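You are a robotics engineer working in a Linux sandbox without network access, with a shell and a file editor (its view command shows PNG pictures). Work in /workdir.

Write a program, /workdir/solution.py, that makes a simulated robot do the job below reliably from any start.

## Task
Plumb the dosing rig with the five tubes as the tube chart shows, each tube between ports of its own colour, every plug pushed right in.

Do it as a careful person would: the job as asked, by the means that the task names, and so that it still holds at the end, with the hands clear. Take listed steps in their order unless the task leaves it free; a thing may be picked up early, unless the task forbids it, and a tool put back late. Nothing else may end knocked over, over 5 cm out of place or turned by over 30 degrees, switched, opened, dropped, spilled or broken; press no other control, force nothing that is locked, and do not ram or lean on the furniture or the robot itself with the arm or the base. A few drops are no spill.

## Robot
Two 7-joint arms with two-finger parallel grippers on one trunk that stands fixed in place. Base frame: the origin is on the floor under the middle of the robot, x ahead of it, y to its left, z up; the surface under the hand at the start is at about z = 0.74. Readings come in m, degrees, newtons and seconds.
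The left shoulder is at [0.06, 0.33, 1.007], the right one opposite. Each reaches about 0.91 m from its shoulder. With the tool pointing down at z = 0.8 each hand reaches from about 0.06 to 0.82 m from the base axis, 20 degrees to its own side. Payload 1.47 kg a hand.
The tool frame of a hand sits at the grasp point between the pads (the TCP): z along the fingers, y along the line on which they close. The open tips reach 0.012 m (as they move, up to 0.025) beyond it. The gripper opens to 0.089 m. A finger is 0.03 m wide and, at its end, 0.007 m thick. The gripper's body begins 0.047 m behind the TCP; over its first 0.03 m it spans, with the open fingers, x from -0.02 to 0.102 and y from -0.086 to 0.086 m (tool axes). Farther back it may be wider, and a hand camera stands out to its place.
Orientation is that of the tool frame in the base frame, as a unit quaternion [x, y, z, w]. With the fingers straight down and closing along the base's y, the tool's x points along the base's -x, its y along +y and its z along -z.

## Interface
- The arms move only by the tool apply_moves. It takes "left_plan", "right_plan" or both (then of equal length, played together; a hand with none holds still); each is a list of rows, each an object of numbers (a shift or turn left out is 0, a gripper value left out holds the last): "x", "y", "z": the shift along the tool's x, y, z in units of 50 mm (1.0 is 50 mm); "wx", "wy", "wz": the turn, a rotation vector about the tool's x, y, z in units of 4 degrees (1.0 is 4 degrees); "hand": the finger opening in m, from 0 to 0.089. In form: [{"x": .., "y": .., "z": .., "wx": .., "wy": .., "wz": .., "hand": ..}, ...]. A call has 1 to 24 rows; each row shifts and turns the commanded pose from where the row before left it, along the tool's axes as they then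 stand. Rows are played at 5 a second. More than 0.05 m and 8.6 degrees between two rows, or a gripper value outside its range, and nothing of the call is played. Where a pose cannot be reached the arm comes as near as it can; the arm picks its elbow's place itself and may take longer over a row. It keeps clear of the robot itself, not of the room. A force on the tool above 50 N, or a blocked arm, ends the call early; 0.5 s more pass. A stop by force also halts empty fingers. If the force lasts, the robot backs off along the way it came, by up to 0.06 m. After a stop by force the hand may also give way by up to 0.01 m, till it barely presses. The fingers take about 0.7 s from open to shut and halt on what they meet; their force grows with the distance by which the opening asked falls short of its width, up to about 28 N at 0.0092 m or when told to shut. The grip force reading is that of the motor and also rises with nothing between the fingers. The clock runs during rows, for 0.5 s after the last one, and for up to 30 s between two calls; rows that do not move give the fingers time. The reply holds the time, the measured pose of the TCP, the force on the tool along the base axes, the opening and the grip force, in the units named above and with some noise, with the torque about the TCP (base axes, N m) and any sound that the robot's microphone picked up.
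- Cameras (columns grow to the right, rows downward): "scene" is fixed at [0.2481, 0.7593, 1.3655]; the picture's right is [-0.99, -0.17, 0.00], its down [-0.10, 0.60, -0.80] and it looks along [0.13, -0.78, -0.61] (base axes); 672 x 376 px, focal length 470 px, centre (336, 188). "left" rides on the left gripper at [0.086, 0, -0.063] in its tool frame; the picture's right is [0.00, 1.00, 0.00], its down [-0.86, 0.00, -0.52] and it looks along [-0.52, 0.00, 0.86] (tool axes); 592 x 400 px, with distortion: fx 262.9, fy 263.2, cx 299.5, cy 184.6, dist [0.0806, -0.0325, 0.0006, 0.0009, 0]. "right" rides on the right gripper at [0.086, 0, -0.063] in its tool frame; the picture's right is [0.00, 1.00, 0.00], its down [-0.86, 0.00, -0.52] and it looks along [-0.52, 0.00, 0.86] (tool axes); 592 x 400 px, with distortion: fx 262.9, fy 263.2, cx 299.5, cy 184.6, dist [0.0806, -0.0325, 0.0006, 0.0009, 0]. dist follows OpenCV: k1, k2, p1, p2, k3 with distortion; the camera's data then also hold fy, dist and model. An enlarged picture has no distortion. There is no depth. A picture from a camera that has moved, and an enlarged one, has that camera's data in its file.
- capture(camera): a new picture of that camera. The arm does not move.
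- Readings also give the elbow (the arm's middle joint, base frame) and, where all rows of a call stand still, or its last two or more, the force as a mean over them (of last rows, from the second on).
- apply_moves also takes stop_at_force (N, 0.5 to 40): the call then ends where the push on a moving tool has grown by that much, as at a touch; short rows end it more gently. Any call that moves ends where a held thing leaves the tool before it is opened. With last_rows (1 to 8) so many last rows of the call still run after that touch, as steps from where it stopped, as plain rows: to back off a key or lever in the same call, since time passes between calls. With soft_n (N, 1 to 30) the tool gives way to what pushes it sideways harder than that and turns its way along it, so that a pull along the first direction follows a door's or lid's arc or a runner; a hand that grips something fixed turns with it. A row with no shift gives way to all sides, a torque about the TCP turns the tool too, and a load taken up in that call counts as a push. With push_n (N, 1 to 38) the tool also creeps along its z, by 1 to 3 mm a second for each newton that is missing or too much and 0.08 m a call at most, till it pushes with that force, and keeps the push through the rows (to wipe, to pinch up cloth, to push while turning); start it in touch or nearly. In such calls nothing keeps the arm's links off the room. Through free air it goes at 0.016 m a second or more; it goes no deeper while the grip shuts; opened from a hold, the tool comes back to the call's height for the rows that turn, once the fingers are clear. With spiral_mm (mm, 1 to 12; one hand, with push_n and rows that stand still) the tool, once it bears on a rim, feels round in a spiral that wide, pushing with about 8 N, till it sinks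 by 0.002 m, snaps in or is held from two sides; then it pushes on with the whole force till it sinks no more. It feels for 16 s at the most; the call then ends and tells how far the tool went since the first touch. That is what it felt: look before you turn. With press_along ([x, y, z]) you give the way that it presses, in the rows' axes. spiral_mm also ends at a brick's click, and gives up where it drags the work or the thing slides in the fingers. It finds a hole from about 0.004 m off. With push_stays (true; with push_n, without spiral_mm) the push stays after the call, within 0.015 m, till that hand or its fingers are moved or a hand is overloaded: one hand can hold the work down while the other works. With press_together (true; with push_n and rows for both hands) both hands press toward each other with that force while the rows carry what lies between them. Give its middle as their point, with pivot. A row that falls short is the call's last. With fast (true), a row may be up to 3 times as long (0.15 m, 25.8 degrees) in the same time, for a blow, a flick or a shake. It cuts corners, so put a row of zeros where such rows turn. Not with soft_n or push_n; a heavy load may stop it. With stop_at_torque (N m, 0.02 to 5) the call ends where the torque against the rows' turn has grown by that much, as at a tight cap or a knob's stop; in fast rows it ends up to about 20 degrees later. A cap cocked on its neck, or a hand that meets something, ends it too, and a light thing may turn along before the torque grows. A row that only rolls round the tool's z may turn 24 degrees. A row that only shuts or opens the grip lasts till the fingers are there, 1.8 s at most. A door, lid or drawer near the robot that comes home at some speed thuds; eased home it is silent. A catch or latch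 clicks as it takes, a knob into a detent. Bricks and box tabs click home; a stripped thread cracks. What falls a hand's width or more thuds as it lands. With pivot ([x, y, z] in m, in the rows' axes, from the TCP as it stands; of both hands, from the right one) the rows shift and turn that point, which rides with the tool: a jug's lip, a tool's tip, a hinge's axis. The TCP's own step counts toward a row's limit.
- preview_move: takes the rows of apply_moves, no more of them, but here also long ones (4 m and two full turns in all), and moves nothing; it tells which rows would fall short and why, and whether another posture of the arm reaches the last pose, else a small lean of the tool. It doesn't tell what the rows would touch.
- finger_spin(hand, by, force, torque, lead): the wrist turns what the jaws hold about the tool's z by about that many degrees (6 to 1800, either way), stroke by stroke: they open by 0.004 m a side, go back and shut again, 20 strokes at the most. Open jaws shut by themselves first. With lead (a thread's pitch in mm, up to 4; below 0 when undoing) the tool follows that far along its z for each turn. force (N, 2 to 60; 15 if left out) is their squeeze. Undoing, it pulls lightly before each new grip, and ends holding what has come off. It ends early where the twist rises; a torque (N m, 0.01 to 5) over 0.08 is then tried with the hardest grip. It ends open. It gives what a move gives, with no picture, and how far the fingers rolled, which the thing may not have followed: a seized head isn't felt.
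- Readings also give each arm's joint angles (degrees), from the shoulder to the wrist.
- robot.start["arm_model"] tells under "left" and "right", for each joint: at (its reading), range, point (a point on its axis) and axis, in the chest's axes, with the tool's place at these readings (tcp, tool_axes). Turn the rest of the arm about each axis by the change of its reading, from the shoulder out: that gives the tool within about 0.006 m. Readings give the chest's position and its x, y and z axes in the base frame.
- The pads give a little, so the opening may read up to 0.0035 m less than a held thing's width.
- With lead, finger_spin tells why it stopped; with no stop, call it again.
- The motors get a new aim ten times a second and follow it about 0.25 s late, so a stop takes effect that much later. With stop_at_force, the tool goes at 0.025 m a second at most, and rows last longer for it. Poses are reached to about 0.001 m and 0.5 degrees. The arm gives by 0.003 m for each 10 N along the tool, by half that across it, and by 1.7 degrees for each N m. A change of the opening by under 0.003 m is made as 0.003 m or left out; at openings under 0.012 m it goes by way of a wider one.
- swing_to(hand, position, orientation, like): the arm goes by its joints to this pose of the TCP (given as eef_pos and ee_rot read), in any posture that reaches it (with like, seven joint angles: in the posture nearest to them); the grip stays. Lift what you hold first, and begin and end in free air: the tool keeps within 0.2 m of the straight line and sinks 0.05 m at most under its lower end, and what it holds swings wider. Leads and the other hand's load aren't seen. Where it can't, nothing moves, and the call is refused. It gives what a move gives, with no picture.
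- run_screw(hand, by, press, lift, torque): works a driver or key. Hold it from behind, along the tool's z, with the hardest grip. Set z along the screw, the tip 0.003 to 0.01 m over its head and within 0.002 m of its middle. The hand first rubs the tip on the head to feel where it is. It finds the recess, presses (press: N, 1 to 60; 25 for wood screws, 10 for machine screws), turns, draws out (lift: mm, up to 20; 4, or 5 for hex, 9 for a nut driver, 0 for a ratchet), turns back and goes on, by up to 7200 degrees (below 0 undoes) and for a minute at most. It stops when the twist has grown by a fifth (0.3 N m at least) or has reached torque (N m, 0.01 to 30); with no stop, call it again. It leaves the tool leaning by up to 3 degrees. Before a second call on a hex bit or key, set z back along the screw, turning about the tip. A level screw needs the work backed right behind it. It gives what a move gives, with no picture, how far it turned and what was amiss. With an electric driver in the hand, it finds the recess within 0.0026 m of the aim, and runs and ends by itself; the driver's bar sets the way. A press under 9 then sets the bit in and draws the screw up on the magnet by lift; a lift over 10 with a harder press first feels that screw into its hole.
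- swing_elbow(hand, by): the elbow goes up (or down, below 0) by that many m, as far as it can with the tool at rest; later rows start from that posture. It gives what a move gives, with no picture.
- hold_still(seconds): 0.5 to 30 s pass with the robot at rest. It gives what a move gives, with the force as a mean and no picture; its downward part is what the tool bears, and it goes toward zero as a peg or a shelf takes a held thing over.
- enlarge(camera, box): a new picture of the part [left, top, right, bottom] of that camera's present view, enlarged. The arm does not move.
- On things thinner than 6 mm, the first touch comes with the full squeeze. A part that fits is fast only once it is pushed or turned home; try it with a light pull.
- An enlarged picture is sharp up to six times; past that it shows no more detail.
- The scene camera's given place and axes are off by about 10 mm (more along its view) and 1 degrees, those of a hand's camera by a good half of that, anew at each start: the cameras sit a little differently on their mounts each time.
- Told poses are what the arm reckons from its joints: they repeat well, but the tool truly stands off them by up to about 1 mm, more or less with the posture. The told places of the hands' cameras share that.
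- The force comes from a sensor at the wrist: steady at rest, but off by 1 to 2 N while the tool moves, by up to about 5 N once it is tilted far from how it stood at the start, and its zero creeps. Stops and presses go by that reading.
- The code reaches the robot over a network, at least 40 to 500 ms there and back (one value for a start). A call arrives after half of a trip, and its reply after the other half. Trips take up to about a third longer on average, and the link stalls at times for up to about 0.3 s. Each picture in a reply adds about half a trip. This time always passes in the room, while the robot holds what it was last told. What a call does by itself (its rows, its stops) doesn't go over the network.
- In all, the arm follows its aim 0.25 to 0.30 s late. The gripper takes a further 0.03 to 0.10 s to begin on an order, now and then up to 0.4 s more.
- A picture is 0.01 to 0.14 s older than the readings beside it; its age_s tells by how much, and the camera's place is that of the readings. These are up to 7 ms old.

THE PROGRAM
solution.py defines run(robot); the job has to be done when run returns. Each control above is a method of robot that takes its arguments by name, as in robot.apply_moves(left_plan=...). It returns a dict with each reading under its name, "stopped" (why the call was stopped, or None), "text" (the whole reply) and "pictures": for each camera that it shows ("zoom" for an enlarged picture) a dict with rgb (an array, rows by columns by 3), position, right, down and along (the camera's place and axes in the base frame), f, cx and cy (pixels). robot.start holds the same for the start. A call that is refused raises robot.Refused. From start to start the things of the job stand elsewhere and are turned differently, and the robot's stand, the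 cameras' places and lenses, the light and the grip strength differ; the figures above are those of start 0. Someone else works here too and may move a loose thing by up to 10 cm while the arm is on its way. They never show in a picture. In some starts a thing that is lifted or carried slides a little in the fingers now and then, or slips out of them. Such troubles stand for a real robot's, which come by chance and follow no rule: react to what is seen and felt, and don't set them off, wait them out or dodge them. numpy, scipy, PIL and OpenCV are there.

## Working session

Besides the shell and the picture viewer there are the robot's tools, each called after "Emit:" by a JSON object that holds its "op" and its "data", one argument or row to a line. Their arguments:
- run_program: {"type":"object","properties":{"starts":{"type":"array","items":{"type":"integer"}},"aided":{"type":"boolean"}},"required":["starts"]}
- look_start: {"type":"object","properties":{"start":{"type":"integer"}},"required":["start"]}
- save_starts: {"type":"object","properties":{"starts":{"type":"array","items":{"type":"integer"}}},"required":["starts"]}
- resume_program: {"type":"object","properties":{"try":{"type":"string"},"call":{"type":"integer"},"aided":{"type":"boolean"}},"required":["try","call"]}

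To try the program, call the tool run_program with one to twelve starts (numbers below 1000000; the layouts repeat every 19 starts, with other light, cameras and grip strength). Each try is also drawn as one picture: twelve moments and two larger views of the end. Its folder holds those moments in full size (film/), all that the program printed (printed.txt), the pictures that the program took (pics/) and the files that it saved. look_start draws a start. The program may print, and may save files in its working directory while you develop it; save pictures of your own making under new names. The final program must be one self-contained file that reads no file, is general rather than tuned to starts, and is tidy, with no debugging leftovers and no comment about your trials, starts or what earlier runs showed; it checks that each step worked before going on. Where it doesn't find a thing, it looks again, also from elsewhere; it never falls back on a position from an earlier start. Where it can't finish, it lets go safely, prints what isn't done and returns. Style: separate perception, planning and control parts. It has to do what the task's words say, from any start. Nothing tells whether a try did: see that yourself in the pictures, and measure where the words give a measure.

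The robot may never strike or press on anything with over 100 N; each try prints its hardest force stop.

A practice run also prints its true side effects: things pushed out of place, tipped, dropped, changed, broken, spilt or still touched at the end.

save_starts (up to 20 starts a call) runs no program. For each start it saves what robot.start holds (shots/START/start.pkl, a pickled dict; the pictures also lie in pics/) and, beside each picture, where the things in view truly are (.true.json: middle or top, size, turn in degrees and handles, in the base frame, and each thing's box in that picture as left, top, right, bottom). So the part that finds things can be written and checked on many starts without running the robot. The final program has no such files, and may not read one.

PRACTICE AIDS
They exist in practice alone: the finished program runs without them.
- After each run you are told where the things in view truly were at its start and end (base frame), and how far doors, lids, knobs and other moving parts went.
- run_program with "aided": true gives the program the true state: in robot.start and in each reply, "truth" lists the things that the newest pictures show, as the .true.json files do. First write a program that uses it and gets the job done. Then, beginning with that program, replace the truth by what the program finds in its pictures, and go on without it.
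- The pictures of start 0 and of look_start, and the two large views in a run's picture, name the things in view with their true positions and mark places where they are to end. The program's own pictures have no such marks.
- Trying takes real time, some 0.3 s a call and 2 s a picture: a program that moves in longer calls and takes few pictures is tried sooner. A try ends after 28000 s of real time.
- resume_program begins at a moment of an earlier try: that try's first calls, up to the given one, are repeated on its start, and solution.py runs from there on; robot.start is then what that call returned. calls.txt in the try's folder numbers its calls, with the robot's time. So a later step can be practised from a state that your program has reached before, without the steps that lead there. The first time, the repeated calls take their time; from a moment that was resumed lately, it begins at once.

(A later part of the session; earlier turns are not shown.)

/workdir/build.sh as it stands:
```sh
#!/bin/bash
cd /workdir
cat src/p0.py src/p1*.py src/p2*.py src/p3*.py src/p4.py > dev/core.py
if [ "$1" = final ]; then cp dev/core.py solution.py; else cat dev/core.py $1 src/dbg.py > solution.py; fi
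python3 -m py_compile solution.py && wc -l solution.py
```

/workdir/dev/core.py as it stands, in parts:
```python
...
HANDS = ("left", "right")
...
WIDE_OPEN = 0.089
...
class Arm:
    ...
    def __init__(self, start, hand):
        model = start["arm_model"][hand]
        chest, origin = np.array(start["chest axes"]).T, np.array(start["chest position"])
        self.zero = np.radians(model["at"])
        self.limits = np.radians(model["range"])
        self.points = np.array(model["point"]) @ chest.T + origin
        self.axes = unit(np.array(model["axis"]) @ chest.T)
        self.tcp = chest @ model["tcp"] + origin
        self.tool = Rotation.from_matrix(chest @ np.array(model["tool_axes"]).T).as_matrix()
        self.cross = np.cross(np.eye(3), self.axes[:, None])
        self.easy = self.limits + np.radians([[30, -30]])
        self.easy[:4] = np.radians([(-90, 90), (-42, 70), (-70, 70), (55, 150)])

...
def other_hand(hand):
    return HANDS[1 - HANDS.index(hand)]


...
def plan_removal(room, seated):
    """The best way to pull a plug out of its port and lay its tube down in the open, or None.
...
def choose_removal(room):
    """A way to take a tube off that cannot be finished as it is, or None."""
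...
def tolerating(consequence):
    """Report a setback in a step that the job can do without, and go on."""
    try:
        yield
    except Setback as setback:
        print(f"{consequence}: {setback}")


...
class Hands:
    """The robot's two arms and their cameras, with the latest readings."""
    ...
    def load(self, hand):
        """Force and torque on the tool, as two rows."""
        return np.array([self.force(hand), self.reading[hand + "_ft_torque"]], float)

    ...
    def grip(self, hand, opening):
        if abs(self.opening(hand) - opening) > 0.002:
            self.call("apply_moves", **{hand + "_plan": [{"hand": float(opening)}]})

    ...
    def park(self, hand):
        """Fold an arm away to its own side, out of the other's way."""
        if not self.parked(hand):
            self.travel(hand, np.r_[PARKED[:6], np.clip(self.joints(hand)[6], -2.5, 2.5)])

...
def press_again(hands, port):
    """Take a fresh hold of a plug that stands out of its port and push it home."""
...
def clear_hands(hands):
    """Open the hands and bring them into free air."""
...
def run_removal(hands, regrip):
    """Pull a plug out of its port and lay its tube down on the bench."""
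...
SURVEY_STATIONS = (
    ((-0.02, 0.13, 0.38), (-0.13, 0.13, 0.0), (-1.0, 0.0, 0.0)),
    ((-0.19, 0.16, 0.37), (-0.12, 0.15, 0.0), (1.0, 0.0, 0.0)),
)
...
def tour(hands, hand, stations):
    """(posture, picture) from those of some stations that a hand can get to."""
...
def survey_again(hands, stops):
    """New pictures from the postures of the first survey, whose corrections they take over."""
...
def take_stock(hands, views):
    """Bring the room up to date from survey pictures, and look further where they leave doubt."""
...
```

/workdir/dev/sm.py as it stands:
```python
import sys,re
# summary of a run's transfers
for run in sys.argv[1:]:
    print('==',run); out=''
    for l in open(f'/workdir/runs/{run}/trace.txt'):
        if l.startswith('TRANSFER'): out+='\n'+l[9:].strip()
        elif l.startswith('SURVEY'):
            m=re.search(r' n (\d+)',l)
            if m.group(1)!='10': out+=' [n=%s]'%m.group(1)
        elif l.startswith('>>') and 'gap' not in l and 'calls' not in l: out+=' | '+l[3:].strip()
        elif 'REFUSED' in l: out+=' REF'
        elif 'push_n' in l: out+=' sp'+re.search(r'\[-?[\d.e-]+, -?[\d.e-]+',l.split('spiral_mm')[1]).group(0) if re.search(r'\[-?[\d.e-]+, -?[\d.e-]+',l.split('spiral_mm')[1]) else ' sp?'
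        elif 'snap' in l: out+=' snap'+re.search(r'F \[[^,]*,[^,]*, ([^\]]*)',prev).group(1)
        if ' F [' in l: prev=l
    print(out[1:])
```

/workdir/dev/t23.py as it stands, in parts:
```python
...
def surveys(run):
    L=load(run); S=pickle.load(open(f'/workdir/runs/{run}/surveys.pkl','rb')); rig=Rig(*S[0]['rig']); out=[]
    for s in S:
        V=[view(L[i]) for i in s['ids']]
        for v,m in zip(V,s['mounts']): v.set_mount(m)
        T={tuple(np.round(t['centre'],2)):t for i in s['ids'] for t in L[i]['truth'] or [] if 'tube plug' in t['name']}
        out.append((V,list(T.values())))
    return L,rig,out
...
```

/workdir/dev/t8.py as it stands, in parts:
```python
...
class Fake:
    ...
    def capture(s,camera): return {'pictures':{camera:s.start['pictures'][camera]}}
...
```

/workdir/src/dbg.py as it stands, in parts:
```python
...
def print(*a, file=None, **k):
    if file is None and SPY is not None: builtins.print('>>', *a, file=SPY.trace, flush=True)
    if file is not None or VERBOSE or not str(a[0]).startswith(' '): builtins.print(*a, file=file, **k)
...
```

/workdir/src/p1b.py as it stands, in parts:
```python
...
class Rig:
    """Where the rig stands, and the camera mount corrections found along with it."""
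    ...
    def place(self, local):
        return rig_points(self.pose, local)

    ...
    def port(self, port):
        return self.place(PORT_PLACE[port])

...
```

```bash
cd /workdir && sed -n 1,74p src/p1b.py | head -50; cat > dev/e20.py <<'E'
exec(open('/workdir/dev/notes.py').read()) if False else None
E
cat dev/notes.py > dev/e20.py; cat >> dev/e20.py <<'E'
import pickle, base64
_ST = pickle.loads(base64.b64decode('@ST@'))
def _tz(robot, hand, place):
    tr = robot.capture(camera=hand)['truth']
    return [(t['centre'], t['tilt'], t['foot_top_z']) for t in tr if 'tube plug' in t['name'] and np.linalg.norm(np.array(t['centre'])[:2] - place[:2]) < 0.01]
def run(robot):
    global PROUD
    now = robot.start
    pics = {h: robot.capture(camera=h)['pictures'][h] for h in HANDS}
    robot.start = dict(now, arm_model=_ST['arm_model'], pictures=pics)
    hands = Hands(robot); hands.gains = _ST['gains']
    hands.room.rig = Rig(*_ST['rig']); hands.room.gaps = dict(_ST['gaps'])
    stops = []
    for hand in HANDS:
        hands.park(other_hand(hand)); hands.grip(hand, WIDE_OPEN)
        stops += tour(hands, hand, SURVEY_STATIONS)
    take_stock(hands, [v for _, v in stops])
    PROUD = -1
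    press_again(hands, 2)
    PROUD = 0.0025
    print('after press', _tz(robot, 'scene', hands.room.rig.port(2)), hands.room.gaps)
    clear_hands(hands)
    take_stock(hands, survey_again(hands, stops))
    print('later', _tz(robot, 'scene', hands.room.rig.port(2)))
    removal = choose_removal(hands.room)
    print('removal', removal.hand, removal.port, removal.cost)
    with tolerating('removal'):
        run_removal(hands, removal)
    clear_hands(hands)
    take_stock(hands, survey_again(hands, stops))
    print('after removal', hands.room.gaps)
    seated = next(p for p in hands.room.plugs if p.port == 7)
    removal = plan_removal(hands.room, seated)
    print('removal', removal and (removal.hand, removal.port, removal.cost))
    if removal:
        with tolerating('removal'):
            run_removal(hands, removal)
        clear_hands(hands)
        take_stock(hands, survey_again(hands, stops))
        print('after removal', hands.room.gaps)
E
python3 - <<'E'
import pickle,base64
st=pickle.load(open('/workdir/runs/027_start34/start.pkl','rb')); S=pickle.load(open('/workdir/runs/027_start34/surveys.pkl','rb'))[5]
b=base64.b64encode(pickle.dumps(dict(arm_model=st['arm_model'],rig=S['rig'],gains=S['gains'],gaps=S['gaps']))).decode()
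s=open('/workdir/dev/e20.py').read().replace('@ST@',b); open('/workdir/dev/e20.py','w').write(s)
E
sed -n 448,462p runs/027_start34/trace.txt | cut -c1-140; ./build.sh dev/e20.py
```

```text
@dataclass
class Rig:
    """Where the rig stands, and the camera mount corrections found along with it."""
    pose: np.ndarray
    mounts: dict

    def place(self, local):
        return rig_points(self.pose, local)

    def local(self, points):
        return (np.asarray(points) - self.pose[:3]) @ turn(UP * self.pose[3])

    def direction(self, local):
        return turn(UP * self.pose[3]) @ np.asarray(local, float)

    def port(self, port):
        return self.place(PORT_PLACE[port])

    def distance(self, points, boxes=RIG_BOXES):
        """Distance of points to the solid parts on the bench; below 0 inside them."""
        local = self.local(points)[..., None, :]
        outside = np.maximum(boxes[:, 0] - local, local - boxes[:, 1])
        return (np.linalg.norm(np.maximum(outside, 0), axis=-1) + np.minimum(outside.max(-1), 0)).min(-1)


def ring_sightings(view, pose, reach):
    """(port, pixel) of the rings that a picture shows near where a rig pose puts them."""
    sightings = []
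    for port, place in enumerate(rig_points(pose, PORT_PLACE)):
        if view.shows(view.project(place)) and unit(view.position - place)[2] > 0.45:
            middle = measure_ring(view, port, place, reach)
            if middle is not None:
                sightings.append((port, view.project(middle)))
    return sightings


def calibrate(views):
    """Fit the rig's pose and both camera mounts to the rings in some pictures, or return None.

    The arm stands a little off its told pose in every posture, so each picture also gets a
    small correction of its own, which it keeps.
    """
    guesses = [guess_rig(view) for view in views]
    known = [guess for guess in guesses if guess is not None]
    if not known:
        return None
    seen = [[] if guess is None else ring_sightings(view, guess, 0.008) for view, guess in zip(views, guesses)]
    spread = np.r_[0.01, 0.01, 0.01, np.tile([0.005] * 3 + [0.008] * 3, 2),
>>    gap 2 0.00033120065437020063
259 apply l t 568.3 w749+1.2 [0.4671, 0.0622, 0.8256] q [76, 42, -14, 116, -74, 84, 156] F [0.2, -2.9, 2.3] o 0.0257 {'stop_at_force': 8} 
260 apply l t 574.9 w751+4.0 [0.4669, 0.0625, 0.9695] q [78, 21, -15, 122, -77, 90, 142] F [0.6, -3.2, 2.2] o 0.0257 {'stop_at_force': 5} 
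261 swing l t 576.1 w755+1.0 [0.4664, 0.0631, 1.0192] q [72, 14, -8, 122, -79, 94, 136] F [0.3, -3.2, 2.3] o 0.0257  
262 swing l t 579.2 w756+1.9 [0.4413, 0.1332, 1.0373] q [26, -20, 4, 129, -7, 58, 34] F [-0.2, -0.2, 0.0] o 0.0257  
263 apply l t 580.6 w757+0.8 [0.4413, 0.1331, 1.0374] q [26, -20, 4, 129, -7, 58, 34] F [-0.1, -0.4, 0.0] o 0.0883  
264 capture {'camera': 'left'} view 54
265 swing l t 585.8 w759+3.0 [0.394, 0.1745, 1.0203] q [28, -10, -13, 118, 14, 86, -148] F [-0.1, -0.1, -0.5] o 0.0883  
266 capture {'camera': 'left'} view 55
267 swing l t 589.6 w763+2.5 [0.0594, 0.6501, 1.0375] q [-86, -5, -4, 110, 0, 105, -143] F [-0.7, -0.1, -1.0] o 0.0883  
268 swing r t 592.8 w766+2.5 [0.3966, -0.1686, 1.0203] q [27, -9, -11, 118, 15, 86, -148] F [0.0, 0.1, 0.1] o 0.0887  
269 capture {'camera': 'right'} view 56
270 swing r t 597.9 w769+2.8 [0.4431, -0.127, 1.0375] q [24, -19, 6, 128, -6, 58, 33] F [-0.1, 0.0, 0.0] o 0.0887  
271 capture {'camera': 'right'} view 57
SURVEY 5 [54, 55, 56, 57] n 10 in [2, 4, 5, 6, 7]
2282 solution.py
```

Emit:
{"op": "resume_program", "data": {
  "try": "runs/027_start34",
  "call": 270,
  "aided": true
}}

```text
start 34: the program ran to its end; ended at 894 s after 119 calls; force stops 0; side effects: none; picture: runs/028_start34/film.png
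truly, at the start (base frame, m): green tube middle [0.306, 0.008, 0.743]; green tube plug middle [0.34, 0.162, 0.747], turned 165.0 degrees; green tube plug middle [0.277, -0.146, 0.747], turned -11.0 degrees; blue tube middle [0.432, -0.003, 0.743]; blue tube plug middle [0.421, 0.153, 0.747], turned 177.0 degrees; blue tube plug middle [0.443, -0.16, 0.747], turned 8.0 degrees; green tube middle [0.389, 0.099, 0.743]; green tube plug middle [0.405, 0.255, 0.747], turned 173.0 degrees; green tube plug middle [0.374, -0.057, 0.747], turned -4.0 degrees; blue tube middle [0.352, -0.075, 0.743]; blue tube plug middle [0.357, 0.082, 0.747], turned 175.0 degrees; blue tube plug middle [0.364, -0.231, 0.747], turned 7.0 degrees; yellow tube middle [0.447, 0.083, 0.745]; yellow tube plug middle [0.461, 0.239, 0.747], turned -5.0 degrees; yellow tube plug middle [0.42, -0.072, 0.748], turned -177.0 degrees; tube chart middle [0.75, 0.036, 0.873], turned -79.0 degrees
truly, at the end (base frame, m): green tube middle [0.537, -0.034, 0.883]; green tube plug middle [0.528, 0.024, 0.806], turned -47.0 degrees; green tube plug middle [0.542, -0.075, 0.79], turned 151.0 degrees; blue tube middle [0.432, -0.003, 0.743]; blue tube plug middle [0.421, 0.153, 0.748], turned 162.0 degrees; blue tube plug middle [0.443, -0.16, 0.747], turned 28.0 degrees; green tube middle [0.339, -0.059, 0.745]; green tube plug middle [0.34, 0.096, 0.748], turned 172.0 degrees; green tube plug middle [0.363, -0.211, 0.748], turned -4.0 degrees; blue tube middle [0.464, -0.093, 0.807]; blue tube plug middle [0.528, -0.018, 0.807], turned 86.0 degrees; blue tube plug middle [0.403, -0.205, 0.753], turned 176.0 degrees; yellow tube middle [0.447, 0.083, 0.745]; yellow tube plug middle [0.461, 0.239, 0.747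], turned -5.0 degrees; yellow tube plug middle [0.42, -0.072, 0.748], turned -176.0 degrees; red carpet specimen middle [0.405, -0.48, 0.757], turned -88.0 degrees
after press [([0.528, 0.108, 0.806], 1, [0.782, 0.83])] {4: -0.0003385066023112726, 6: -0.00042809820648059826, 7: -0.00017568297154646473, 5: -0.00046873449334083883, 2: -0.00021491010624397067}
later [([0.528, 0.108, 0.806], 1, [0.782, 0.83])]
removal left 2 1.9521351280762325
after removal {4: -0.0003385066023112726, 6: -0.00042809820648059826, 7: -0.00017568297154646473, 5: -0.00046873449334083883}
removal ('left', 7, np.float64(2.8299836508218412))
after removal {4: -0.0003385066023112726, 6: -0.00042809820648059826, 5: -0.00046873449334083883}
calls 119 wall 367 cpu 57
```

```bash
cd /workdir && python3 - <<'E'
import glob,re,numpy as np
V=[]
for d in sorted(glob.glob('runs/02[3-8]_start*')):
    try: T=open(d+'/trace.txt').read().split('\n')
    except: continue
    for l in T:
        m=re.match(r'>>\s+gap (\d) (\S+)',l)
        if m and m.group(2)!='None': V.append((float(m.group(2))*1e3,d[5:],int(m.group(1))))
V.sort(reverse=True); print(len(V)); print([(round(v[0],2),)+v[1:] for v in V[:30]]); print(np.percentile([v[0] for v in V],[0,1,5,50,95,99]))
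E
python3 dev/sm.py 028_start34 2>/dev/null | tail -5; grep -n -A14 "gap 2 " runs/028_start34/trace.txt | sed -n 1,22p | cut -c1-190
```

```text
758
[(5.97, '025_start25', 9), (5.76, '025_start25', 9), (5.65, '026_start22', 9), (5.52, '026_start22', 9), (3.04, '024_start15', 9), (2.46, '024_start15', 9), (1.72, '024_start13', 3), (1.36, '024_start8', 9), (1.36, '026_start34', 5), (1.36, '024_start8', 9), (1.24, '024_start0', 2), (1.09, '025_start28', 2), (1.08, '025_start28', 9), (0.98, '027_start34', 2), (0.96, '024_start16', 6), (0.89, '025_start19', 1), (0.89, '026_start36', 9), (0.84, '024_start12', 7), (0.78, '026_start36', 9), (0.78, '026_start22', 7), (0.78, '026_start30', 9), (0.78, '024_start4', 7), (0.75, '026_start34', 7), (0.71, '025_start19', 1), (0.71, '024_start4', 3), (0.69, '024_start15', 9), (0.68, '024_start12', 7), (0.67, '026_start52', 9), (0.66, '024_start12', 2), (0.61, '025_start33', 9)]
[-1.9658063  -1.21076869 -0.74043636 -0.15635577  0.54020564  1.36329258]
== 028_start34
| after press [([0.528, 0.108, 0.806], 1, [0.782, 0.83])] {4: -0.0003385066023112726, 6: -0.00042809820648059826, 7: -0.00017568297154646473, 5: -0.00046873449334083883, 2: -0.00021491010624397067} | later [([0.528, 0.108, 0.806], 1, [0.782, 0.83])] | removal left 2 1.9521351280762325 | after removal {4: -0.0003385066023112726, 6: -0.00042809820648059826, 7: -0.00017568297154646473, 5: -0.00046873449334083883} | removal ('left', 7, np.float64(2.8299836508218412)) | after removal {4: -0.0003385066023112726, 6: -0.00042809820648059826, 5: -0.00046873449334083883}
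31:>>    gap 2 0.0003762922044816541
32-19 apply r t 643.3 w41+1.9 [0.5094, 0.1073, 0.8158] q [38, 47, 27, 113, -124, 87, 150] F [0.0, 0.2, -0.2] o 0.0257 {'stop_at_force': 5} 
33-20 hold_ r t 644.6 w43+0.8 [0.5093, 0.1072, 0.8158] q [38, 47, 27, 113, -124, 87, 150] F [0.0, 0.1, -0.2] M [-0.03, -0.06, -0.02] o 0.0257  
34-21 apply r t 645.8 w44+1.3 [0.5093, 0.108, 0.8162] q [38, 47, 27, 113, -125, 87, 150] F [0.2, 2.4, 0.0] o 0.0149  
35-22 apply r t 647.3 w45+2.0 [0.5092, 0.1081, 0.8161] q [38, 47, 27, 112, -124, 88, 150] F [-3.2, -1.6, 6.7] M [-0.07, -0.06, -0.03] o 0.0149  
36-23 apply r t 648.7 w47+1.9 [0.5094, 0.1082, 0.8154] q [38, 47, 27, 112, -124, 88, 150] F [-2.3, -0.5, 7.9] M [-0.05, -0.12, -0.01] o 0.0149  
37-24 apply r t 650.2 w49+1.6 [0.5093, 0.1083, 0.8153] q [38, 48, 27, 112, -124, 88, 150] F [-3.1, -2.4, 11.8] M [-0.1, -0.15, -0.03] o 0.0149  
38-25 apply r t 651.7 w51+2.1 [0.5094, 0.1082, 0.8153] q [38, 48, 27, 112, -124, 88, 150] F [-2.2, -1.0, 12.5] M [-0.09, -0.19, -0.04] o 0.0149  
39-26 apply r t 653.1 w53+1.7 [0.5094, 0.1081, 0.8153] q [38, 47, 27, 112, -124, 88, 150] F [-0.7, 0.1, 14.5] M [-0.06, -0.28, -0.03] o 0.0149  
40-27 apply r t 654.6 w55+1.6 [0.5094, 0.1081, 0.8153] q [38, 47, 27, 112, -124, 88, 150] F [-2.1, -1.5, 17.9] M [-0.1, -0.26, -0.02] o 0.0149  
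41-28 apply r t 656.1 w56+2.1 [0.5095, 0.1083, 0.8152] q [38, 48, 27, 112, -124, 88, 150] F [-3.2, -2.7, 20.9] M [-0.11, -0.29, -0.01] o 0.0149  
42-29 apply r t 657.6 w58+2.4 [0.5095, 0.1081, 0.8152] q [38, 48, 27, 112, -124, 88, 150] F [-0.7, -0.4, 22.5] M [-0.1, -0.35, -0.04] o 0.0149  
43-30 apply r t 659.0 w61+2.6 [0.5096, 0.1083, 0.8152] q [38, 48, 27, 112, -124, 88, 150] F [-1.5, -1.0, 25.2] M [-0.09, -0.41, -0.03] o 0.0149  
44-31 apply r t 660.5 w63+3.3 [0.5097, 0.1082, 0.815] q [38, 47, 27, 112, -124, 87, 150] F [-1.4, -0.6, 27.6] M [-0.13, -0.48, -0.04] o 0.0149  
45-32 apply r t 662.0 w67+2.9 [0.51, 0.1085, 0.8142] q [38, 48, 27, 112, -124, 88, 150] F [-0.6, -0.7, 28.6] M [-0.06, -0.6, -0.03] o 0.0149  
--
54:>>    gap 2 -0.00021491010624397067
55-40 capture {'camera': 'scene'} view 8
56->> after press [([0.528, 0.108, 0.806], 1, [0.782, 0.83])] {4: -0.0003385066023112726, 6: -0.00042809820648059826, 7: -0.00017568297154646473, 5: -0.00046873449334083883, 2: -0.0002149101
57-41 apply r t 673.4 w82+1.3 [0.4499, 0.1044, 0.8297] q [40, 42, 31, 120, -117, 90, 149] F [0.0, -0.1, -0.1] o 0.0257 {'stop_at_force': 8} 
58-42 apply r t 679.9 w84+4.4 [0.4486, 0.1039, 0.971] q [35, 20, 37, 124, -107, 80, 136] F [0.0, 0.1, 0.1] o 0.0257 {'stop_at_force': 5} 
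59-43 swing r t 681.1 w88+0.8 [0.4481, 0.1041, 1.021] q [39, 12, 31, 123, -102, 74, 131] F [0.1, 0.0, -0.2] o 0.0257  
```

View /workdir/runs/028_start34/film.png

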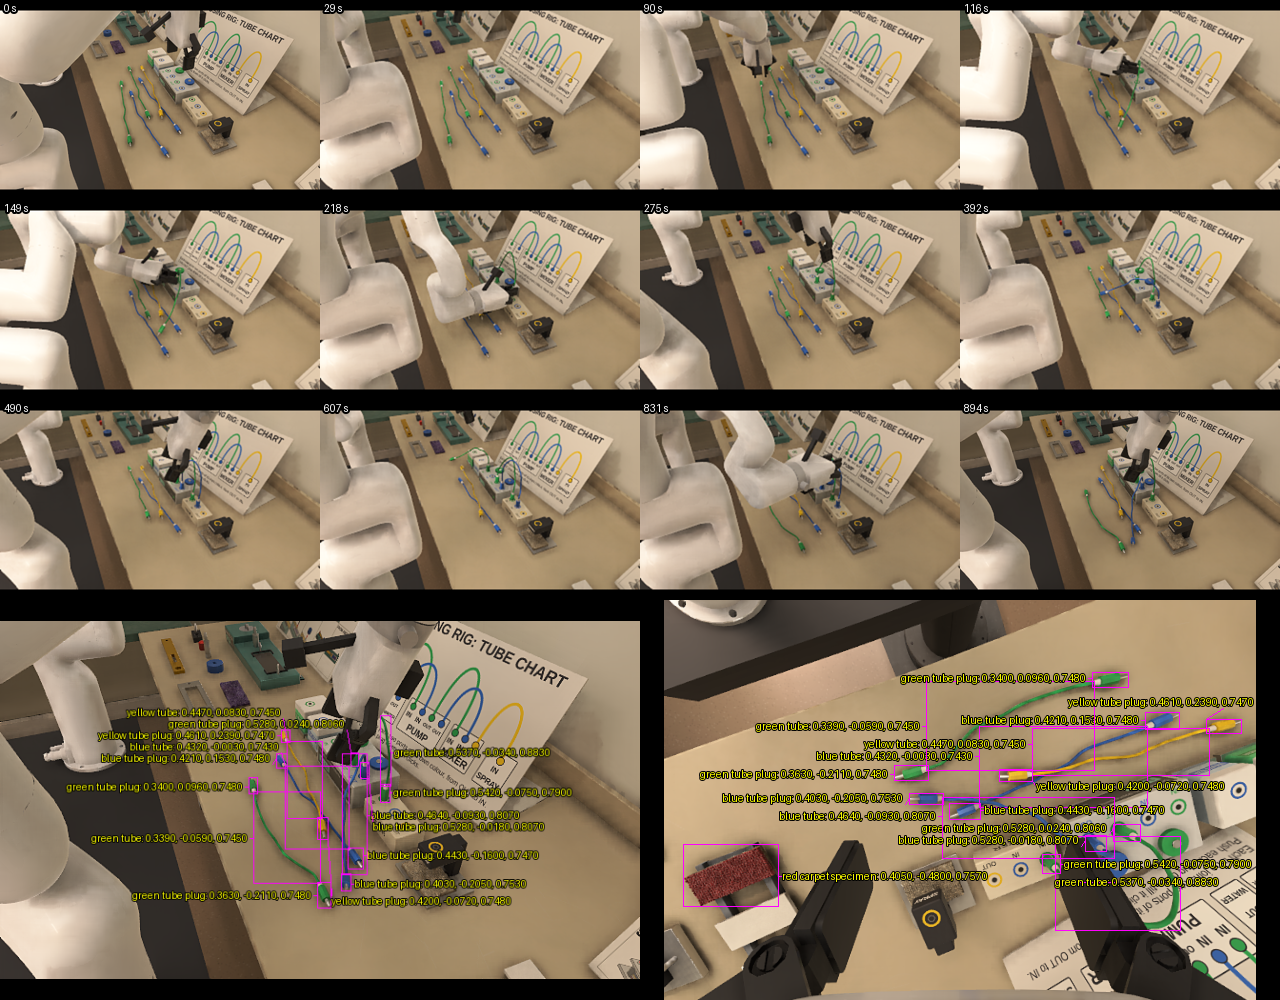

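```bash
cd /workdir && cat src/p1.py; sed -n 50,80p src/p1b.py
```

```text
# ======================================================================================
# Perception
# ======================================================================================

class View:
    """One picture of a hand's camera. `gains` balance its colours, `mount` corrects its told place."""

    def __init__(self, picture, hand, opening, gains=1.0, mount=np.zeros(6)):
        self.hand, self.opening = hand, opening
        self.rgb = np.asarray(picture["rgb"])[:, :, :3]
        self.gains = np.float32(gains)
        self.height, self.width = self.rgb.shape[:2]
        self.told_position = np.array(picture["position"], float)
        axes = np.array([picture["right"], picture["down"], picture["along"]], float).T
        self.told_axes = Rotation.from_matrix(axes).as_matrix()
        self.focal = np.array([picture["f"], picture.get("fy", picture["f"])], float)
        self.centre = np.array([picture["cx"], picture["cy"]], float)
        self.dist = np.array(picture.get("dist", np.zeros(5)), float)
        self._maps = {}
        self.set_mount(mount)

    def set_mount(self, mount):
        self.mount = mount
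        self.position = self.told_position + self.told_axes @ mount[:3]
        self.axes = self.told_axes @ turn(mount[3:])

    def project(self, points):
        """Pixels of base-frame points; what lies behind or far aside lands off the picture."""
        local = (np.asarray(points) - self.position) @ self.axes
        xy = np.clip(local[..., :2] / np.maximum(local[..., 2:], 1e-3), -3.0, 3.0)
        x, y = xy[..., 0], xy[..., 1]
        r2 = np.minimum(x * x + y * y, 2.2)
        k1, k2, p1, p2, k3 = self.dist
        radial = 1 + r2 * (k1 + r2 * (k2 + r2 * k3))
        u = x * radial + 2 * p1 * x * y + p2 * (r2 + 2 * x * x)
        v = y * radial + 2 * p2 * x * y + p1 * (r2 + 2 * y * y)
        return np.stack([u, v], -1) * self.focal + self.centre

    def rays(self, pixels):
        pixels = np.asarray(pixels, float)
        flat = ((pixels - self.centre) / self.focal).reshape(-1, 1, 2)
        xy = cv2.undistortPoints(flat, np.eye(3), self.dist).reshape(-1, 2)
        return unit(np.c_[xy, np.ones(len(xy))] @ self.axes.T).reshape(pixels.shape[:-1] + (3,))

    def on_level(self, pixels, z):
        rays = self.rays(pixels)
        return self.position + rays * (z - self.position[2]) / np.minimum(rays[..., 2:], -1e-3)

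    def shows(self, pixels, border=0.0):
        u, v = pixels[..., 0], pixels[..., 1]
        return ((u >= border) & (v >= border)
                & (u <= self.width - 1 - border) & (v <= self.height - 1 - border))

    def pixel_size(self, point):
        """Length that one pixel covers at a point."""
        return max(float((point - self.position) @ self.axes[:, 2]), 0.02) / self.focal[0]

    def _map(self, key, make):
        if key not in self._maps:
            self._maps[key] = make()
        return self._maps[key]

    def tint(self, colour):
        """How strongly each pixel has a tube colour: about 0 for the bench, 1 for a plug."""
        def make():
            r, g, b = np.moveaxis(cv2.GaussianBlur(self.rgb * self.gains, (0, 0), 0.6), -1, 0)
            total = r + g + b + 30.0
            if colour == "green":
                return (g - 0.75 * r - 0.25 * b) / total / 0.24
            if colour == "blue":
                return ((b - r) / total + 0.09) / 0.33
            return ((np.minimum(r, g) - b) / total - 0.075) / 0.20
        return self._map(("tint", colour), make)

    def solid_tint(self, colour):
        """The tint pressed into 0 (not that colour) to 1 (plainly that colour)."""
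        return self._map(("solid", colour), lambda: np.clip((self.tint(colour) - 0.15) / 0.6, 0, 1))

    def shades(self):
        """Red, green and blue on a logarithmic scale."""
        return self._map("shades", lambda: cv2.split(np.log(cv2.GaussianBlur(np.float32(self.rgb), (0, 0), 0.7) + 10)))

    def unhidden(self):
        """1 where the picture shows the room, 0 where it shows the hand's own fingers."""
        def make():
            fingers = finger_outline(self.opening)
            pixels = self.project(self.told_position + (fingers - CAMERA_PLACE) @ CAMERA_AXES @ self.told_axes.T)
            mask = np.ones(self.rgb.shape[:2], np.float32)
            for side in (fingers[:, 1] < 0, fingers[:, 1] > 0):
                cv2.fillConvexPoly(mask, cv2.convexHull(np.int32(pixels[side])), 0.0)
            return cv2.erode(mask, np.ones((5, 5)))
        return self._map("unhidden", make)

    @staticmethod
    def sample(image, pixels):
        """Values of a map at pixels; 0 off the picture."""
        return map_coordinates(image, [pixels[..., 1], pixels[..., 0]], order=1)


def colour_gains(view):
    """Gains that give the bench, which fills much of a first picture, its usual colour."""
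    bench = np.array([(x, y, TABLE_Z) for x in np.arange(0.30, 0.50, 0.01) for y in np.arange(-0.4, 0.4, 0.01)])
    pixels = view.project(bench)
    columns, rows = np.int32(pixels[view.sample(view.unhidden(), pixels) > 0.99]).T
    colours = view.rgb[rows, columns] + 0.5
    ratios = colours / colours[:, 1:2]
    likely = (np.abs(np.log(ratios / BENCH_COLOUR)) < 0.22).all(1) & (colours[:, 1] > 50) & (colours[:, 0] < 250)
    return BENCH_COLOUR / np.median(ratios[likely], axis=0) if likely.sum() > 50 else np.ones(3)


def meet(origins, rays):
    """The point nearest to all of some rays."""
    planes = np.eye(3) - rays[:, :, None] * rays[:, None, :]
    return np.linalg.solve(planes.sum(0) + 1e-9 * np.eye(3), np.einsum("nij,nj->i", planes, origins))


# ---------------------------------------------------------------------------- the rig

def ring_marks(view):
    """(colour, pixel) of every coloured ring in a picture."""
    marks = []
    for colour, level in itertools.product(COLOURS, (0.25, 0.45)):
        mask = (view.tint(colour) > level).astype(np.uint8)
        contours, tree = cv2.findContours(mask, cv2.RETR_CCOMP, cv2.CHAIN_APPROX_NONE)
        for contour, links in zip(contours, [] if tree is None else tree[0]):
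            if links[3] < 0 or len(contour) < 14:
                continue
            centre, (minor, major), _ = cv2.fitEllipse(contour)
            size = major * view.pixel_size(view.on_level(centre, TABLE_Z + 0.06))
            fresh = all(c != colour or np.hypot(*(p - centre)) > 3 for c, p in marks)
            if minor > 0.45 * major and 0.012 < size < 0.028 and fresh:
                marks.append((colour, np.array(centre)))
    return marks


def rig_points(pose, local):
    """Base-frame places of rig-frame points, for a rig pose (x, y, z, yaw)."""
    return np.asarray(local) @ turn(UP * pose[3]).T + pose[:3]


def guess_rig(view):
    """The rig pose that explains most ring marks in a picture, or None if too few ports agree."""
    labels, places = [], []
    for (colour, pixel), port in itertools.product(ring_marks(view), range(len(PORTS))):
        if PORT_COLOUR[port] == colour:
            labels.append(port)
            places.append(view.on_level(pixel, TABLE_Z + PORT_PLACE[port, 2]))
    if not labels:
        return None
    labels, places = np.array(labels), np.array(places)
    best_score, best = 0.0, None
    for yaw in np.radians(np.arange(-40, 40.1, 1.0)):
        origins = places - PORT_PLACE[labels] @ turn(UP * yaw).T
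        near = np.exp(-0.5 * (np.linalg.norm(origins[:, None] - origins, axis=-1) / 0.007) ** 2)
        scores = sum(near[:, labels == port].max(1) for port in set(labels))
        k = int(np.argmax(scores))
        if scores[k] > best_score:
            best_score, best = scores[k], np.r_[near[k] @ origins / near[k].sum(), yaw]
    return best if best_score > 5.5 else None


def measure_ring(view, port, place, reach=0.006):
    """Middle of a port's ring in the level plane through `place`, or None.

    The ring is picked up along spokes from its expected middle, so part of it may be hidden.
    """
    angles = np.linspace(0, 2 * np.pi, 48, endpoint=False)
    spokes = np.c_[np.cos(angles), np.sin(angles), np.zeros(48)]
    tint = view.tint(PORT_COLOUR[port])

    def tint_at(points):
        return np.clip(view.sample(tint, view.project(points)), -0.2, 1.0)

    steps = np.arange(-reach, reach + 1e-6, 0.001)
    middles = place + np.array([(x, y, 0.0) for x in steps for y in steps])
    on, inner, outer = (tint_at(middles[:, None] + (RING_RADIUS + d) * spokes[::2])
                        for d in (0.0, -0.0032, 0.0032))
    middle = middles[np.argmax(np.clip(on - np.maximum(inner, outer), 0, 0.5).sum(1))]
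    radius = RING_RADIUS
    offsets = np.linspace(-0.0034, 0.0034, 35)
    for _ in range(2):
        points = middle + (radius + offsets)[None, :, None] * spokes[:, None]
        profile = tint_at(points)
        floor = np.maximum(profile[:, :2].mean(1), profile[:, -2:].mean(1))
        peak = profile.max(1) - floor
        weight = np.clip(profile - (floor + 0.35 * peak)[:, None], 0, None)
        found = radius + (weight @ offsets) / np.maximum(weight.sum(1), 1e-9)
        good = (peak > max(0.15, 0.55 * np.percentile(peak, 85))) & view.shows(view.project(points)).all(1)
        design = np.c_[spokes[:, :2], np.ones(48)]
        for limit in (0.0012, 0.0006, 0.0004):
            if good.sum() < 20:
                return None
            fit = np.linalg.lstsq(design[good], found[good], rcond=None)[0]
            good &= np.abs(design @ fit - found) < limit
        middle, radius = middle + [fit[0], fit[1], 0.0], fit[2]
    return middle if good.sum() >= 20 and abs(radius / RING_RADIUS - 1) < 0.12 else None

    spread = np.r_[0.01, 0.01, 0.01, np.tile([0.005] * 3 + [0.008] * 3, 2),
                   np.tile([0.0008] * 3 + [0.003] * 3, len(views))]

    def unpack(x):
        values = x * spread
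        mounts = dict(zip(HANDS, values[3:15].reshape(2, 6)))
        for view, own in zip(views, values[15:].reshape(-1, 6)):
            view.set_mount(mounts[view.hand] + own)
        return Rig(np.array([values[0], values[1], TABLE_Z, values[2]]), mounts)

    def misfit(x):
        places = unpack(x).place(PORT_PLACE)
        errors = np.concatenate([(view.project(places[[port for port, _ in found]]) - [pixel for _, pixel in found]).ravel()
                                 for view, found in zip(views, seen) if found]) / 0.25
        return np.r_[x[3:], errors / (1 + (errors / 3) ** 2) ** 0.25]

    x = np.r_[np.median(known, axis=0)[[0, 1, 3]] / spread[:3], np.zeros(len(spread) - 3)]
    for _ in range(2):
        if sum(map(len, seen)) < 8:
            return None
        x = least_squares(misfit, x, max_nfev=12).x
        seen = [ring_sightings(view, unpack(x).pose, 0.003) for view in views]
    if sum(map(len, seen)) < 8 or np.median(np.abs(misfit(x)[len(x) - 3:])) > 2.0:
        return None
    return unpack(x)
```

```bash
cd /workdir && cat src/p1c.py
```

```text
# ---------------------------------------------------------------------------- plugs

@dataclass(eq=False)
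class Plug:
    """A plug: the middle of its body, and its axis toward the spigot."""
    colour: str
    centre: np.ndarray
    axis: np.ndarray
    match: float = 0.0              # how well the pictures show it, up to 1
    port: int = None                # the port it stands in
    partner: "Plug" = None          # the plug at the tube's other end
    tube: np.ndarray = None         # points along the tube, from this end
    covered: np.ndarray = None      # for each of them, whether something lies on it

    def at(self, along):
        return self.centre + np.multiply.outer(along, self.axis)


def contour_table():
    """Where a plug's colour ends, as seen from one side. Each row holds a point (along, radius,
    angle from the eye's side), the way out of the colour (along, radially), and the range of
    cosines between the axis and the way to the eye in which that edge shows."""
    rows = []
    rim, body = BODY_HALF - 0.0003, BODY_RADIUS - 0.0002
    for side in (-1, 1):
        rows += [(along, body, side * np.pi / 2, 0, 1, -1, 1) for along in np.linspace(-0.010, 0.010, 4)]
        for angle, end in itertools.product(side * np.array([0.45, 0.8, 1.15]), (-1, 1)):
            rows.append((end * rim, body - 0.0003, angle, 0.7 * end, 0.7, *sorted((0, -end))))
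            rows.append((end * rim, body - 0.0003, np.pi - angle, 0.7 * end, 0.7, *sorted((0, end))))
        rows += [(-BODY_HALF, COLLAR_RADIUS[0], side * angle, -0.7, -0.7, -1, -0.2) for angle in (0.3, 0.9)]
        rows += [(-BODY_HALF - back, COLLAR_RADIUS[0] - 0.175 * back, side * np.pi / 2, 0, -1, -1, -0.65)
                 for back in (0.0015, 0.0035)]
        rows.append((COLLAR_END, TUBE_RADIUS, side * 0.3, 0.7, 0.7, -1, 0.3))
    return np.array(rows).T


CONTOUR = contour_table()
SEATED_CONTOUR = CONTOUR[:, CONTOUR[0] < 0.0]           # the foot of a seated plug merges with the port's ring
# The pads mirror the sides of a held plug, so only its two ends tell where it is.
HELD_NOSE = np.array([(0.0127, 0.0069, angle, 0.5, 0.85, -1, 1) for angle in np.linspace(-0.75, 0.75, 7)]).T
HELD_TAIL = np.array([(-0.0127, 0.0069, angle, -0.7, 0.7, -1, 1) for angle in (2.0, 2.34, -2.34, -2.0)]
                     + [(-BODY_HALF, COLLAR_RADIUS[0], angle, -0.7, -0.7, -1, 1) for angle in np.linspace(-1.4, 1.4, 6)]
                     + [(COLLAR_END, TUBE_RADIUS, angle, 0.7, 0.7, -1, 1) for angle in np.linspace(-0.9, 0.9, 4)]).T


def edge_steps(view, images, centres, axes, band, contour):
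    """For plugs at some poses, by how much each of some maps falls across each point of a contour,
    and the weight of each point: 0 where it does not show."""
    along, radius, angle, out_along, out_radially, low, high = contour
    sight = unit(view.position - centres)
    lateral = unit(np.cross(axes, sight))
    radial = np.sin(angle)[:, None] * lateral[:, None] + np.cos(angle)[:, None] * np.cross(lateral, axes)[:, None]
    cosine = np.sum(axes * sight, 1, keepdims=True)
    shown = (cosine >= low) & (cosine <= high)
    pixels, outward = (view.project(centres[:, None] + (along + d * out_along)[:, None] * axes[:, None]
                                    + (radius + d * out_radially)[:, None] * radial) for d in (0.0, band))
    falls = [sum(0.5 * np.sign(-d) * view.sample(image, pixels + d * (outward - pixels)) for d in (-1, -0.4, 0.4, 1))
             for image in images]
    return np.array(falls), shown / shown.sum(1, keepdims=True)


def plug_match(view, colour, centres, axes, band, contour=CONTOUR):
    """How well a picture shows plugs at some poses: near 1 for a good fit, 0 for none."""
    falls, weights = edge_steps(view, [view.solid_tint(colour)], centres, axes, band, contour)
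    along = np.array([-0.031, -0.027, -0.019, -0.0175, -0.005, 0.0, 0.005, 0.023, 0.027, 0.031])
    line = view.sample(view.solid_tint(colour), view.project(centres[:, None] + along[:, None] * axes[:, None]))
    side_on = np.clip(2.5 * (0.9 - np.abs(np.sum(axes * unit(view.position - centres), 1))), 0, 1)
    ends = 0.2 * (line[:, :2].mean(1) - line[:, 7:].mean(1)) - 0.15 * line[:, 2:4].mean(1)
    edge = (falls[0] * weights).sum(1)
    return np.clip((1 - 0.15 * side_on) * edge + side_on * ends - 0.3 * (1 - line[:, 4:7].min(1)), 0, None)


def seated_match(view, colour, centres, axes, band):
    return plug_match(view, colour, centres, axes, band, SEATED_CONTOUR)


def held_match(view, colour, centres, axes, band):
    """Like plug_match, for a plug in the hand. It is seen from behind, so that its sides mirror
    the rig and lose their colour: any sharp change of shade will do for the nose."""
    tail = edge_steps(view, [view.solid_tint(colour)], centres, axes, band, HELD_TAIL)[0][0]
    nose = edge_steps(view, view.shades(), centres, axes, min(band, 0.001), HELD_NOSE)[0]
    return 0.6 * tail.mean(1) + 0.4 * np.tanh(np.linalg.norm(nose, axis=0) / 0.3).mean(1)


def witnesses(views, point):
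    """Those of some survey pictures that have a point in free view."""
    return [view for view in views if view.shows(view.project(point), 8)
            and view.sample(view.unhidden(), view.project(point[None]))[0] > 0.99]


def lowest_allowed(axes):
    """Height of the middle of a plug that rests on the bench with its axis so."""
    dip, level = -axes[..., 2], np.hypot(axes[..., 0], axes[..., 1])
    return TABLE_Z + np.maximum(SPIGOT_END * dip + SPIGOT_RADIUS * level,
                                BODY_HALF * np.abs(dip) + BODY_RADIUS * level)


def search_plug(views, plug, spread, trust=0.004, rounds=10, count=120, judge=plug_match, weight=0.0):
    """The pose near a guess that fits some pictures best.

    Each row of `spread` is a way in which the guess may be off: a shift and a change of the
    axis. `trust` is the match that it costs to be off by one such row, and `weight` what it
    costs to hover over the bench.
    """
    random = np.random.default_rng(0)
    mean, shape = np.zeros(len(spread)), np.eye(len(spread))
    finest = [max(0.0004, 1.3 * view.pixel_size(plug.centre)) for view in views]
    for step in range(rounds):
        x = mean + random.normal(size=(count, len(spread))) @ shape
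        centres, axes = plug.centre + x @ spread[:, :3], unit(plug.axis + x @ spread[:, 3:])
        band = 0.0025 * 0.72 ** step
        match = np.mean([judge(view, plug.colour, centres, axes, max(band, least))
                         for view, least in zip(views, finest)], 0)
        height = centres[:, 2] - lowest_allowed(axes)
        unlikely = (30 * np.clip(-height - 0.0005, 0, 0.01) * (centres[:, 2] > TABLE_Z)
                    + weight * np.clip((height - 0.002) / 0.02, 0, 1) + 0.5 * np.clip(axes[:, 2] - 0.25, 0, None))
        best = np.argsort(trust * (x * x).sum(1) + unlikely - match)[:count // 8]
        shape = np.linalg.cholesky(0.8 * np.cov(x[best].T) + 0.2 * shape.T @ shape).T
        mean = x[best].mean(0)
    return Plug(plug.colour, plug.centre + mean @ spread[:, :3], unit(plug.axis + mean @ spread[:, 3:]),
                float(match[best].mean()))


def pose_spread(shifts, tilts):
    """A spread for search_plug, from rows of shifts and rows of changes of the axis."""
    return block_diag(np.array(shifts), np.array(tilts))


def body_marks(view, colour):
    """Pixels in the middle of coloured patches that are as thick as a plug's body."""
    mask = cv2.morphologyEx(np.uint8(view.tint(colour) > 0.45), cv2.MORPH_CLOSE, np.ones((2, 2)))
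    depth = cv2.GaussianBlur(cv2.distanceTransform(mask, cv2.DIST_L2, 5), (0, 0), 1.5)
    rows, columns = np.nonzero((depth >= cv2.dilate(depth, np.ones((7, 7)))) & (depth > 1.8))
    marks = []
    for pixel, half_width in zip(np.c_[columns, rows], depth[rows, columns]):
        if 0.0032 < half_width * view.pixel_size(view.on_level(pixel, TABLE_Z)) < 0.014:
            marks.append(pixel)
    return np.array(marks, float).reshape(-1, 2)


def plug_candidates(views, colour, rig):
    """Places where two pictures agree on a plug's body, or one shows it on the bench."""
    marks = [body_marks(view, colour) for view in views]
    places, lines = [], []
    for view, pixels in zip(views, marks):
        for pixel in pixels:
            lines.append((view, view.rays(pixel)))
            places.append(view.on_level(pixel, TABLE_Z + BODY_RADIUS))
    crossings = []
    for (first, ray), (second, other) in itertools.combinations(lines, 2):
        gap = abs(unit(np.cross(ray, other)) @ (first.position - second.position))
        if first is not second and gap < 0.005:
            crossings.append(meet(np.array([first.position, second.position]), np.array([ray, other])))
    kept = []
    for place in crossings + places:
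        x, y, z = rig.local(place)
        if (-0.34 < x < 0.12 and -0.6 < y < 0.5 and z < 0.16 and (z > 0.0 or x < BENCH_EDGE and z > -0.08)
                and rig.distance(place, RIG_BOXES[:8]) > 0.002
                and all(np.linalg.norm(place - other) > 0.005 for other in kept)):
            kept.append(place)
    return kept


DIRECTIONS = np.array([(np.cos(dip) * np.cos(a), np.cos(dip) * np.sin(a), -np.sin(dip))
                       for dip, count in zip(np.radians([-20, 0, 20, 40, 60, 80]), (12, 24, 20, 16, 12, 4))
                       for a in np.arange(count) * 2 * np.pi / count])


def find_loose_plugs(views, colour, rig, known, most):
    """Up to `most` plugs of a colour, apart from some known ones."""
    guesses = []
    for place in plug_candidates(views, colour, rig):
        seen = witnesses(views, place)
        if seen and all(np.linalg.norm(place - plug.centre) > 0.012 for plug in known):
            centres = np.tile(place, (len(DIRECTIONS), 1))
            match = np.mean([plug_match(view, colour, centres, DIRECTIONS, 0.003) for view in seen], 0)
            guesses.append(Plug(colour, place, DIRECTIONS[np.argmax(match)], match.max()))
    found = []
    for guess in sorted(guesses, key=lambda plug: -plug.match)[:30]:
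        if guess.match > 0.15 and all(np.linalg.norm(guess.centre - plug.centre) > 0.012 or plug.match < 0.55
                                      for plug in found):
            seen = witnesses(views, guess.centre)
            shifts = np.diag([0.003, 0.003, 0.003 if len(seen) > 1 else 0.0005])
            tries = [search_plug(seen, Plug(colour, guess.centre, axis),
                                 pose_spread(shifts, 0.25 * np.array(across(axis))), rounds=7, count=64, weight=0.25)
                     for axis in (guess.axis, guess.axis * [-1, -1, 1])]
            found.append(max(tries, key=lambda plug: plug.match))
            found[-1].match *= 1.0 if len(seen) > 1 else 0.7
    plugs = []
    for plug in sorted(found, key=lambda plug: -plug.match):
        if plug.match > 0.35 and all(np.linalg.norm(plug.centre - other.centre) > 0.0135 for other in known + plugs):
            plugs.append(plug)
    return plugs[:most]


def shows_filled(views, rig, port):
    """Whether the blank disc in a port's ring has the plug's colour from every side."""
    angles = np.linspace(0, 2 * np.pi, 24, endpoint=False)
    circle = rig.port(port) + 0.0056 * np.c_[np.cos(angles), np.sin(angles), np.zeros(24)]
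    shares = []
    for view in witnesses(views, rig.port(port)):
        tints = {colour: view.sample(view.solid_tint(colour), view.project(circle)) for colour in COLOURS}
        own, other = tints.pop(PORT_COLOUR[port]).mean(), np.max(list(tints.values()), 0).mean()
        if other < 0.6:
            shares.append(own / max(own, 1 - other))
    return min(shares, default=0.0) > 0.27


def seated_plug(rig, port, gap=0.0):
    return Plug(PORT_COLOUR[port], rig.port(port) + (BODY_HALF + gap) * UP, -UP, 1.0, port)


def measure_gap(view, rig, port):
    """How far a close picture shows a plug standing out of its port, or None if it shows no plug.

    The near half of the port's ring, which the plug leaves in view, serves as the reference.
    """
    toward = unit((view.position - rig.port(port)) * [1, 1, 0])
    spokes = turn(np.outer(np.linspace(-1.4, 1.4, 15), UP)) @ toward
    steps = np.linspace(-0.005, 0.005, 35)
    shifts = np.array([(x, y, 0.0) for x in steps for y in steps])
    edge = sum(np.sign(-d) * view.sample(view.solid_tint(PORT_COLOUR[port]),
                                         view.project(rig.port(port) + shifts[:, None] + (RING_EDGE + d) * spokes))
               for d in (-0.0012, -0.0005, 0.0005, 0.0012))
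    home = seated_plug(rig, port).centre + shifts[np.argmax(edge.sum(1))]
    aside = np.cross(UP, toward)
    plug = search_plug([view], Plug(PORT_COLOUR[port], home + 0.003 * UP, -UP),
                       pose_spread([0.003 * UP, 0.0006 * aside], [0.02 * aside]), judge=seated_match)
    return float(plug.centre[2] - home[2]) if plug.match > 0.3 else None


def measure_held(view, guess, axes):
    """A plug between the pads of a hand with some tool axes; it may have slid along them."""
    x, y, z = axes.T

    def fit(shift, slide, tilt):
        spread = pose_spread([slide * x, 0.0008 * y, slide * z], [tilt * np.cross(y, guess.axis), 0.004 * y])
        return search_plug([view], Plug(guess.colour, guess.centre + shift, guess.axis), spread,
                           trust=0.01, rounds=14, count=200, judge=held_match)

    steady = fit(0.0, 0.002, 0.03)
    slid = max((fit(a * x + b * z, 0.003, 0.13) for a, b in itertools.product((-0.006, 0.0, 0.006), repeat=2)),
               key=lambda plug: plug.match)
    return slid if slid.match > steady.match + 0.05 else steady


# ---------------------------------------------------------------------------- tubes

TRACE_STEP = 0.006


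def tube_evidence(view, colour):
    """Per pixel: above 0 on a tube of a colour, most along its middle; 0 if hidden; else below."""
    own = view.solid_tint(colour)
    other = np.max([view.solid_tint(c) for c in COLOURS if c != colour], 0)
    middle = cv2.GaussianBlur(own, (0, 0), 1.0) + 0.5 * cv2.GaussianBlur(own, (0, 0), 2.5)
    return (np.minimum(middle, 1.0) - 0.5 * (1 - other)) * view.unhidden()


def trace_tube(evidence, first, last, rig, width=140):
    """The likeliest course of a tube between two plugs and its mean score; a beam search."""
    random = np.random.default_rng(0)
    steps = round(TUBE_LENGTH / TRACE_STEP)
    paths, headings, scores = first.at([COLLAR_END])[None], -first.axis[None], np.zeros(1)
    goal = last.at(COLLAR_END)
    best_score, best = -np.inf, None
    for step in range(1, steps + 2):
        parents = np.repeat(np.arange(len(paths)), max(8, 8 * width // len(paths)))
        wobble = random.normal(size=(len(parents), 3)) * random.choice([0.08, 0.25], (len(parents), 1))
        points = paths[parents, -1] + TRACE_STEP * unit(headings[parents] + wobble)
        on_bench = rig.local(points)[:, 0] > BENCH_EDGE
        points[on_bench, 2] = np.maximum(points[on_bench, 2], TABLE_Z + TUBE_RADIUS)
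        heading = unit(points - paths[parents, -1])
        gain = sum(view.sample(image, view.project(points)) for view, image in evidence) / 3
        score = scores[parents] + gain - 4.0 * np.sum((heading - headings[parents]) ** 2, 1)
        distance = np.linalg.norm(points - goal, axis=1)
        if step >= steps - 1:
            final = (score - (distance / 0.004) ** 2 - 3.0 * np.sum((heading - last.axis) ** 2, 1)) / step
            k = int(np.argmax(final))
            if final[k] > best_score:
                best_score, best = final[k], np.vstack([paths[parents[k]], points[k]])
        late = np.clip(distance - (steps + 1 - step) * TRACE_STEP, 0, None)
        order = np.argsort((late / 0.003) ** 2 - score)
        cells = np.round(points[order] / 0.0015).astype(np.int64) @ [1 << 40, 1 << 20, 1]
        keep = order[np.sort(np.unique(cells, return_index=True)[1])[:width]]
        paths = np.concatenate([paths[parents[keep]], points[keep, None]], 1)
        headings, scores = heading[keep], score[keep]
    return best, float(best_score)


def link_plugs(views, plugs, rig, complete):
    """Trace the tubes between plugs of one colour and pair the plugs by them.

    If the plugs are `complete`, a tube that is hard to trace still joins the two that are left.
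    """
    evidence = [(view, tube_evidence(view, plugs[0].colour)) for view in views]
    links = []
    for first, last in itertools.combinations(plugs, 2):
        if np.linalg.norm(first.at(COLLAR_END) - last.at(COLLAR_END)) < TUBE_LENGTH + 0.01:
            links.append((first, last, *trace_tube(evidence, first, last, rig)))
    choices = [[]] + [[link] for link in links]
    choices += [pair for pair in itertools.combinations(links, 2) if len({*pair[0][:2], *pair[1][:2]}) == 4]
    for first, last, tube, score in max(choices, key=lambda c: sum(link[3] + 0.5 * complete for link in c)):
        first.partner, first.tube = last, tube
        last.partner, last.tube = first, tube[::-1]
        first.score = last.score = score
    return links


def mark_covers(views, plugs):
    """Note where something lies on each tube: another colour hides it, its own runs higher."""
    traced = [plug for plug in plugs if plug.tube is not None]
    for plug in traced:
        votes = 0.0
        for view in views:
            tints = {c: view.sample(view.solid_tint(c), view.project(plug.tube)) for c in COLOURS}
            own = tints.pop(plug.colour)
            votes = votes + np.max(list(tints.values()), 0) - own
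        plug.covered = votes > 0.0
        for other in traced:
            if other.colour == plug.colour and other not in (plug, plug.partner):
                apart = cdist(plug.tube[:, :2], other.tube[:, :2])
                over = uniform_filter1d(other.tube[:, 2], 7)[apart.argmin(1)] - uniform_filter1d(plug.tube[:, 2], 7)
                plug.covered |= (apart.min(1) < 0.004) & (over > 0.0005) & (over < 0.02)


def survey_plugs(views, rig, gaps):
    """Every plug that some survey pictures show, with its tube. `gaps` tells the filled ports."""
    plugs = []
    for colour in COLOURS:
        count = PORT_COLOUR.count(colour)
        found = [seated_plug(rig, port, gap) for port, gap in gaps.items() if PORT_COLOUR[port] == colour]
        if len(found) < count:
            found += find_loose_plugs(views, colour, rig, found, count - len(found))
        if found:
            link_plugs(views, found, rig, len(found) == count)
        plugs += found
    mark_covers(views, plugs)
    return plugs
```

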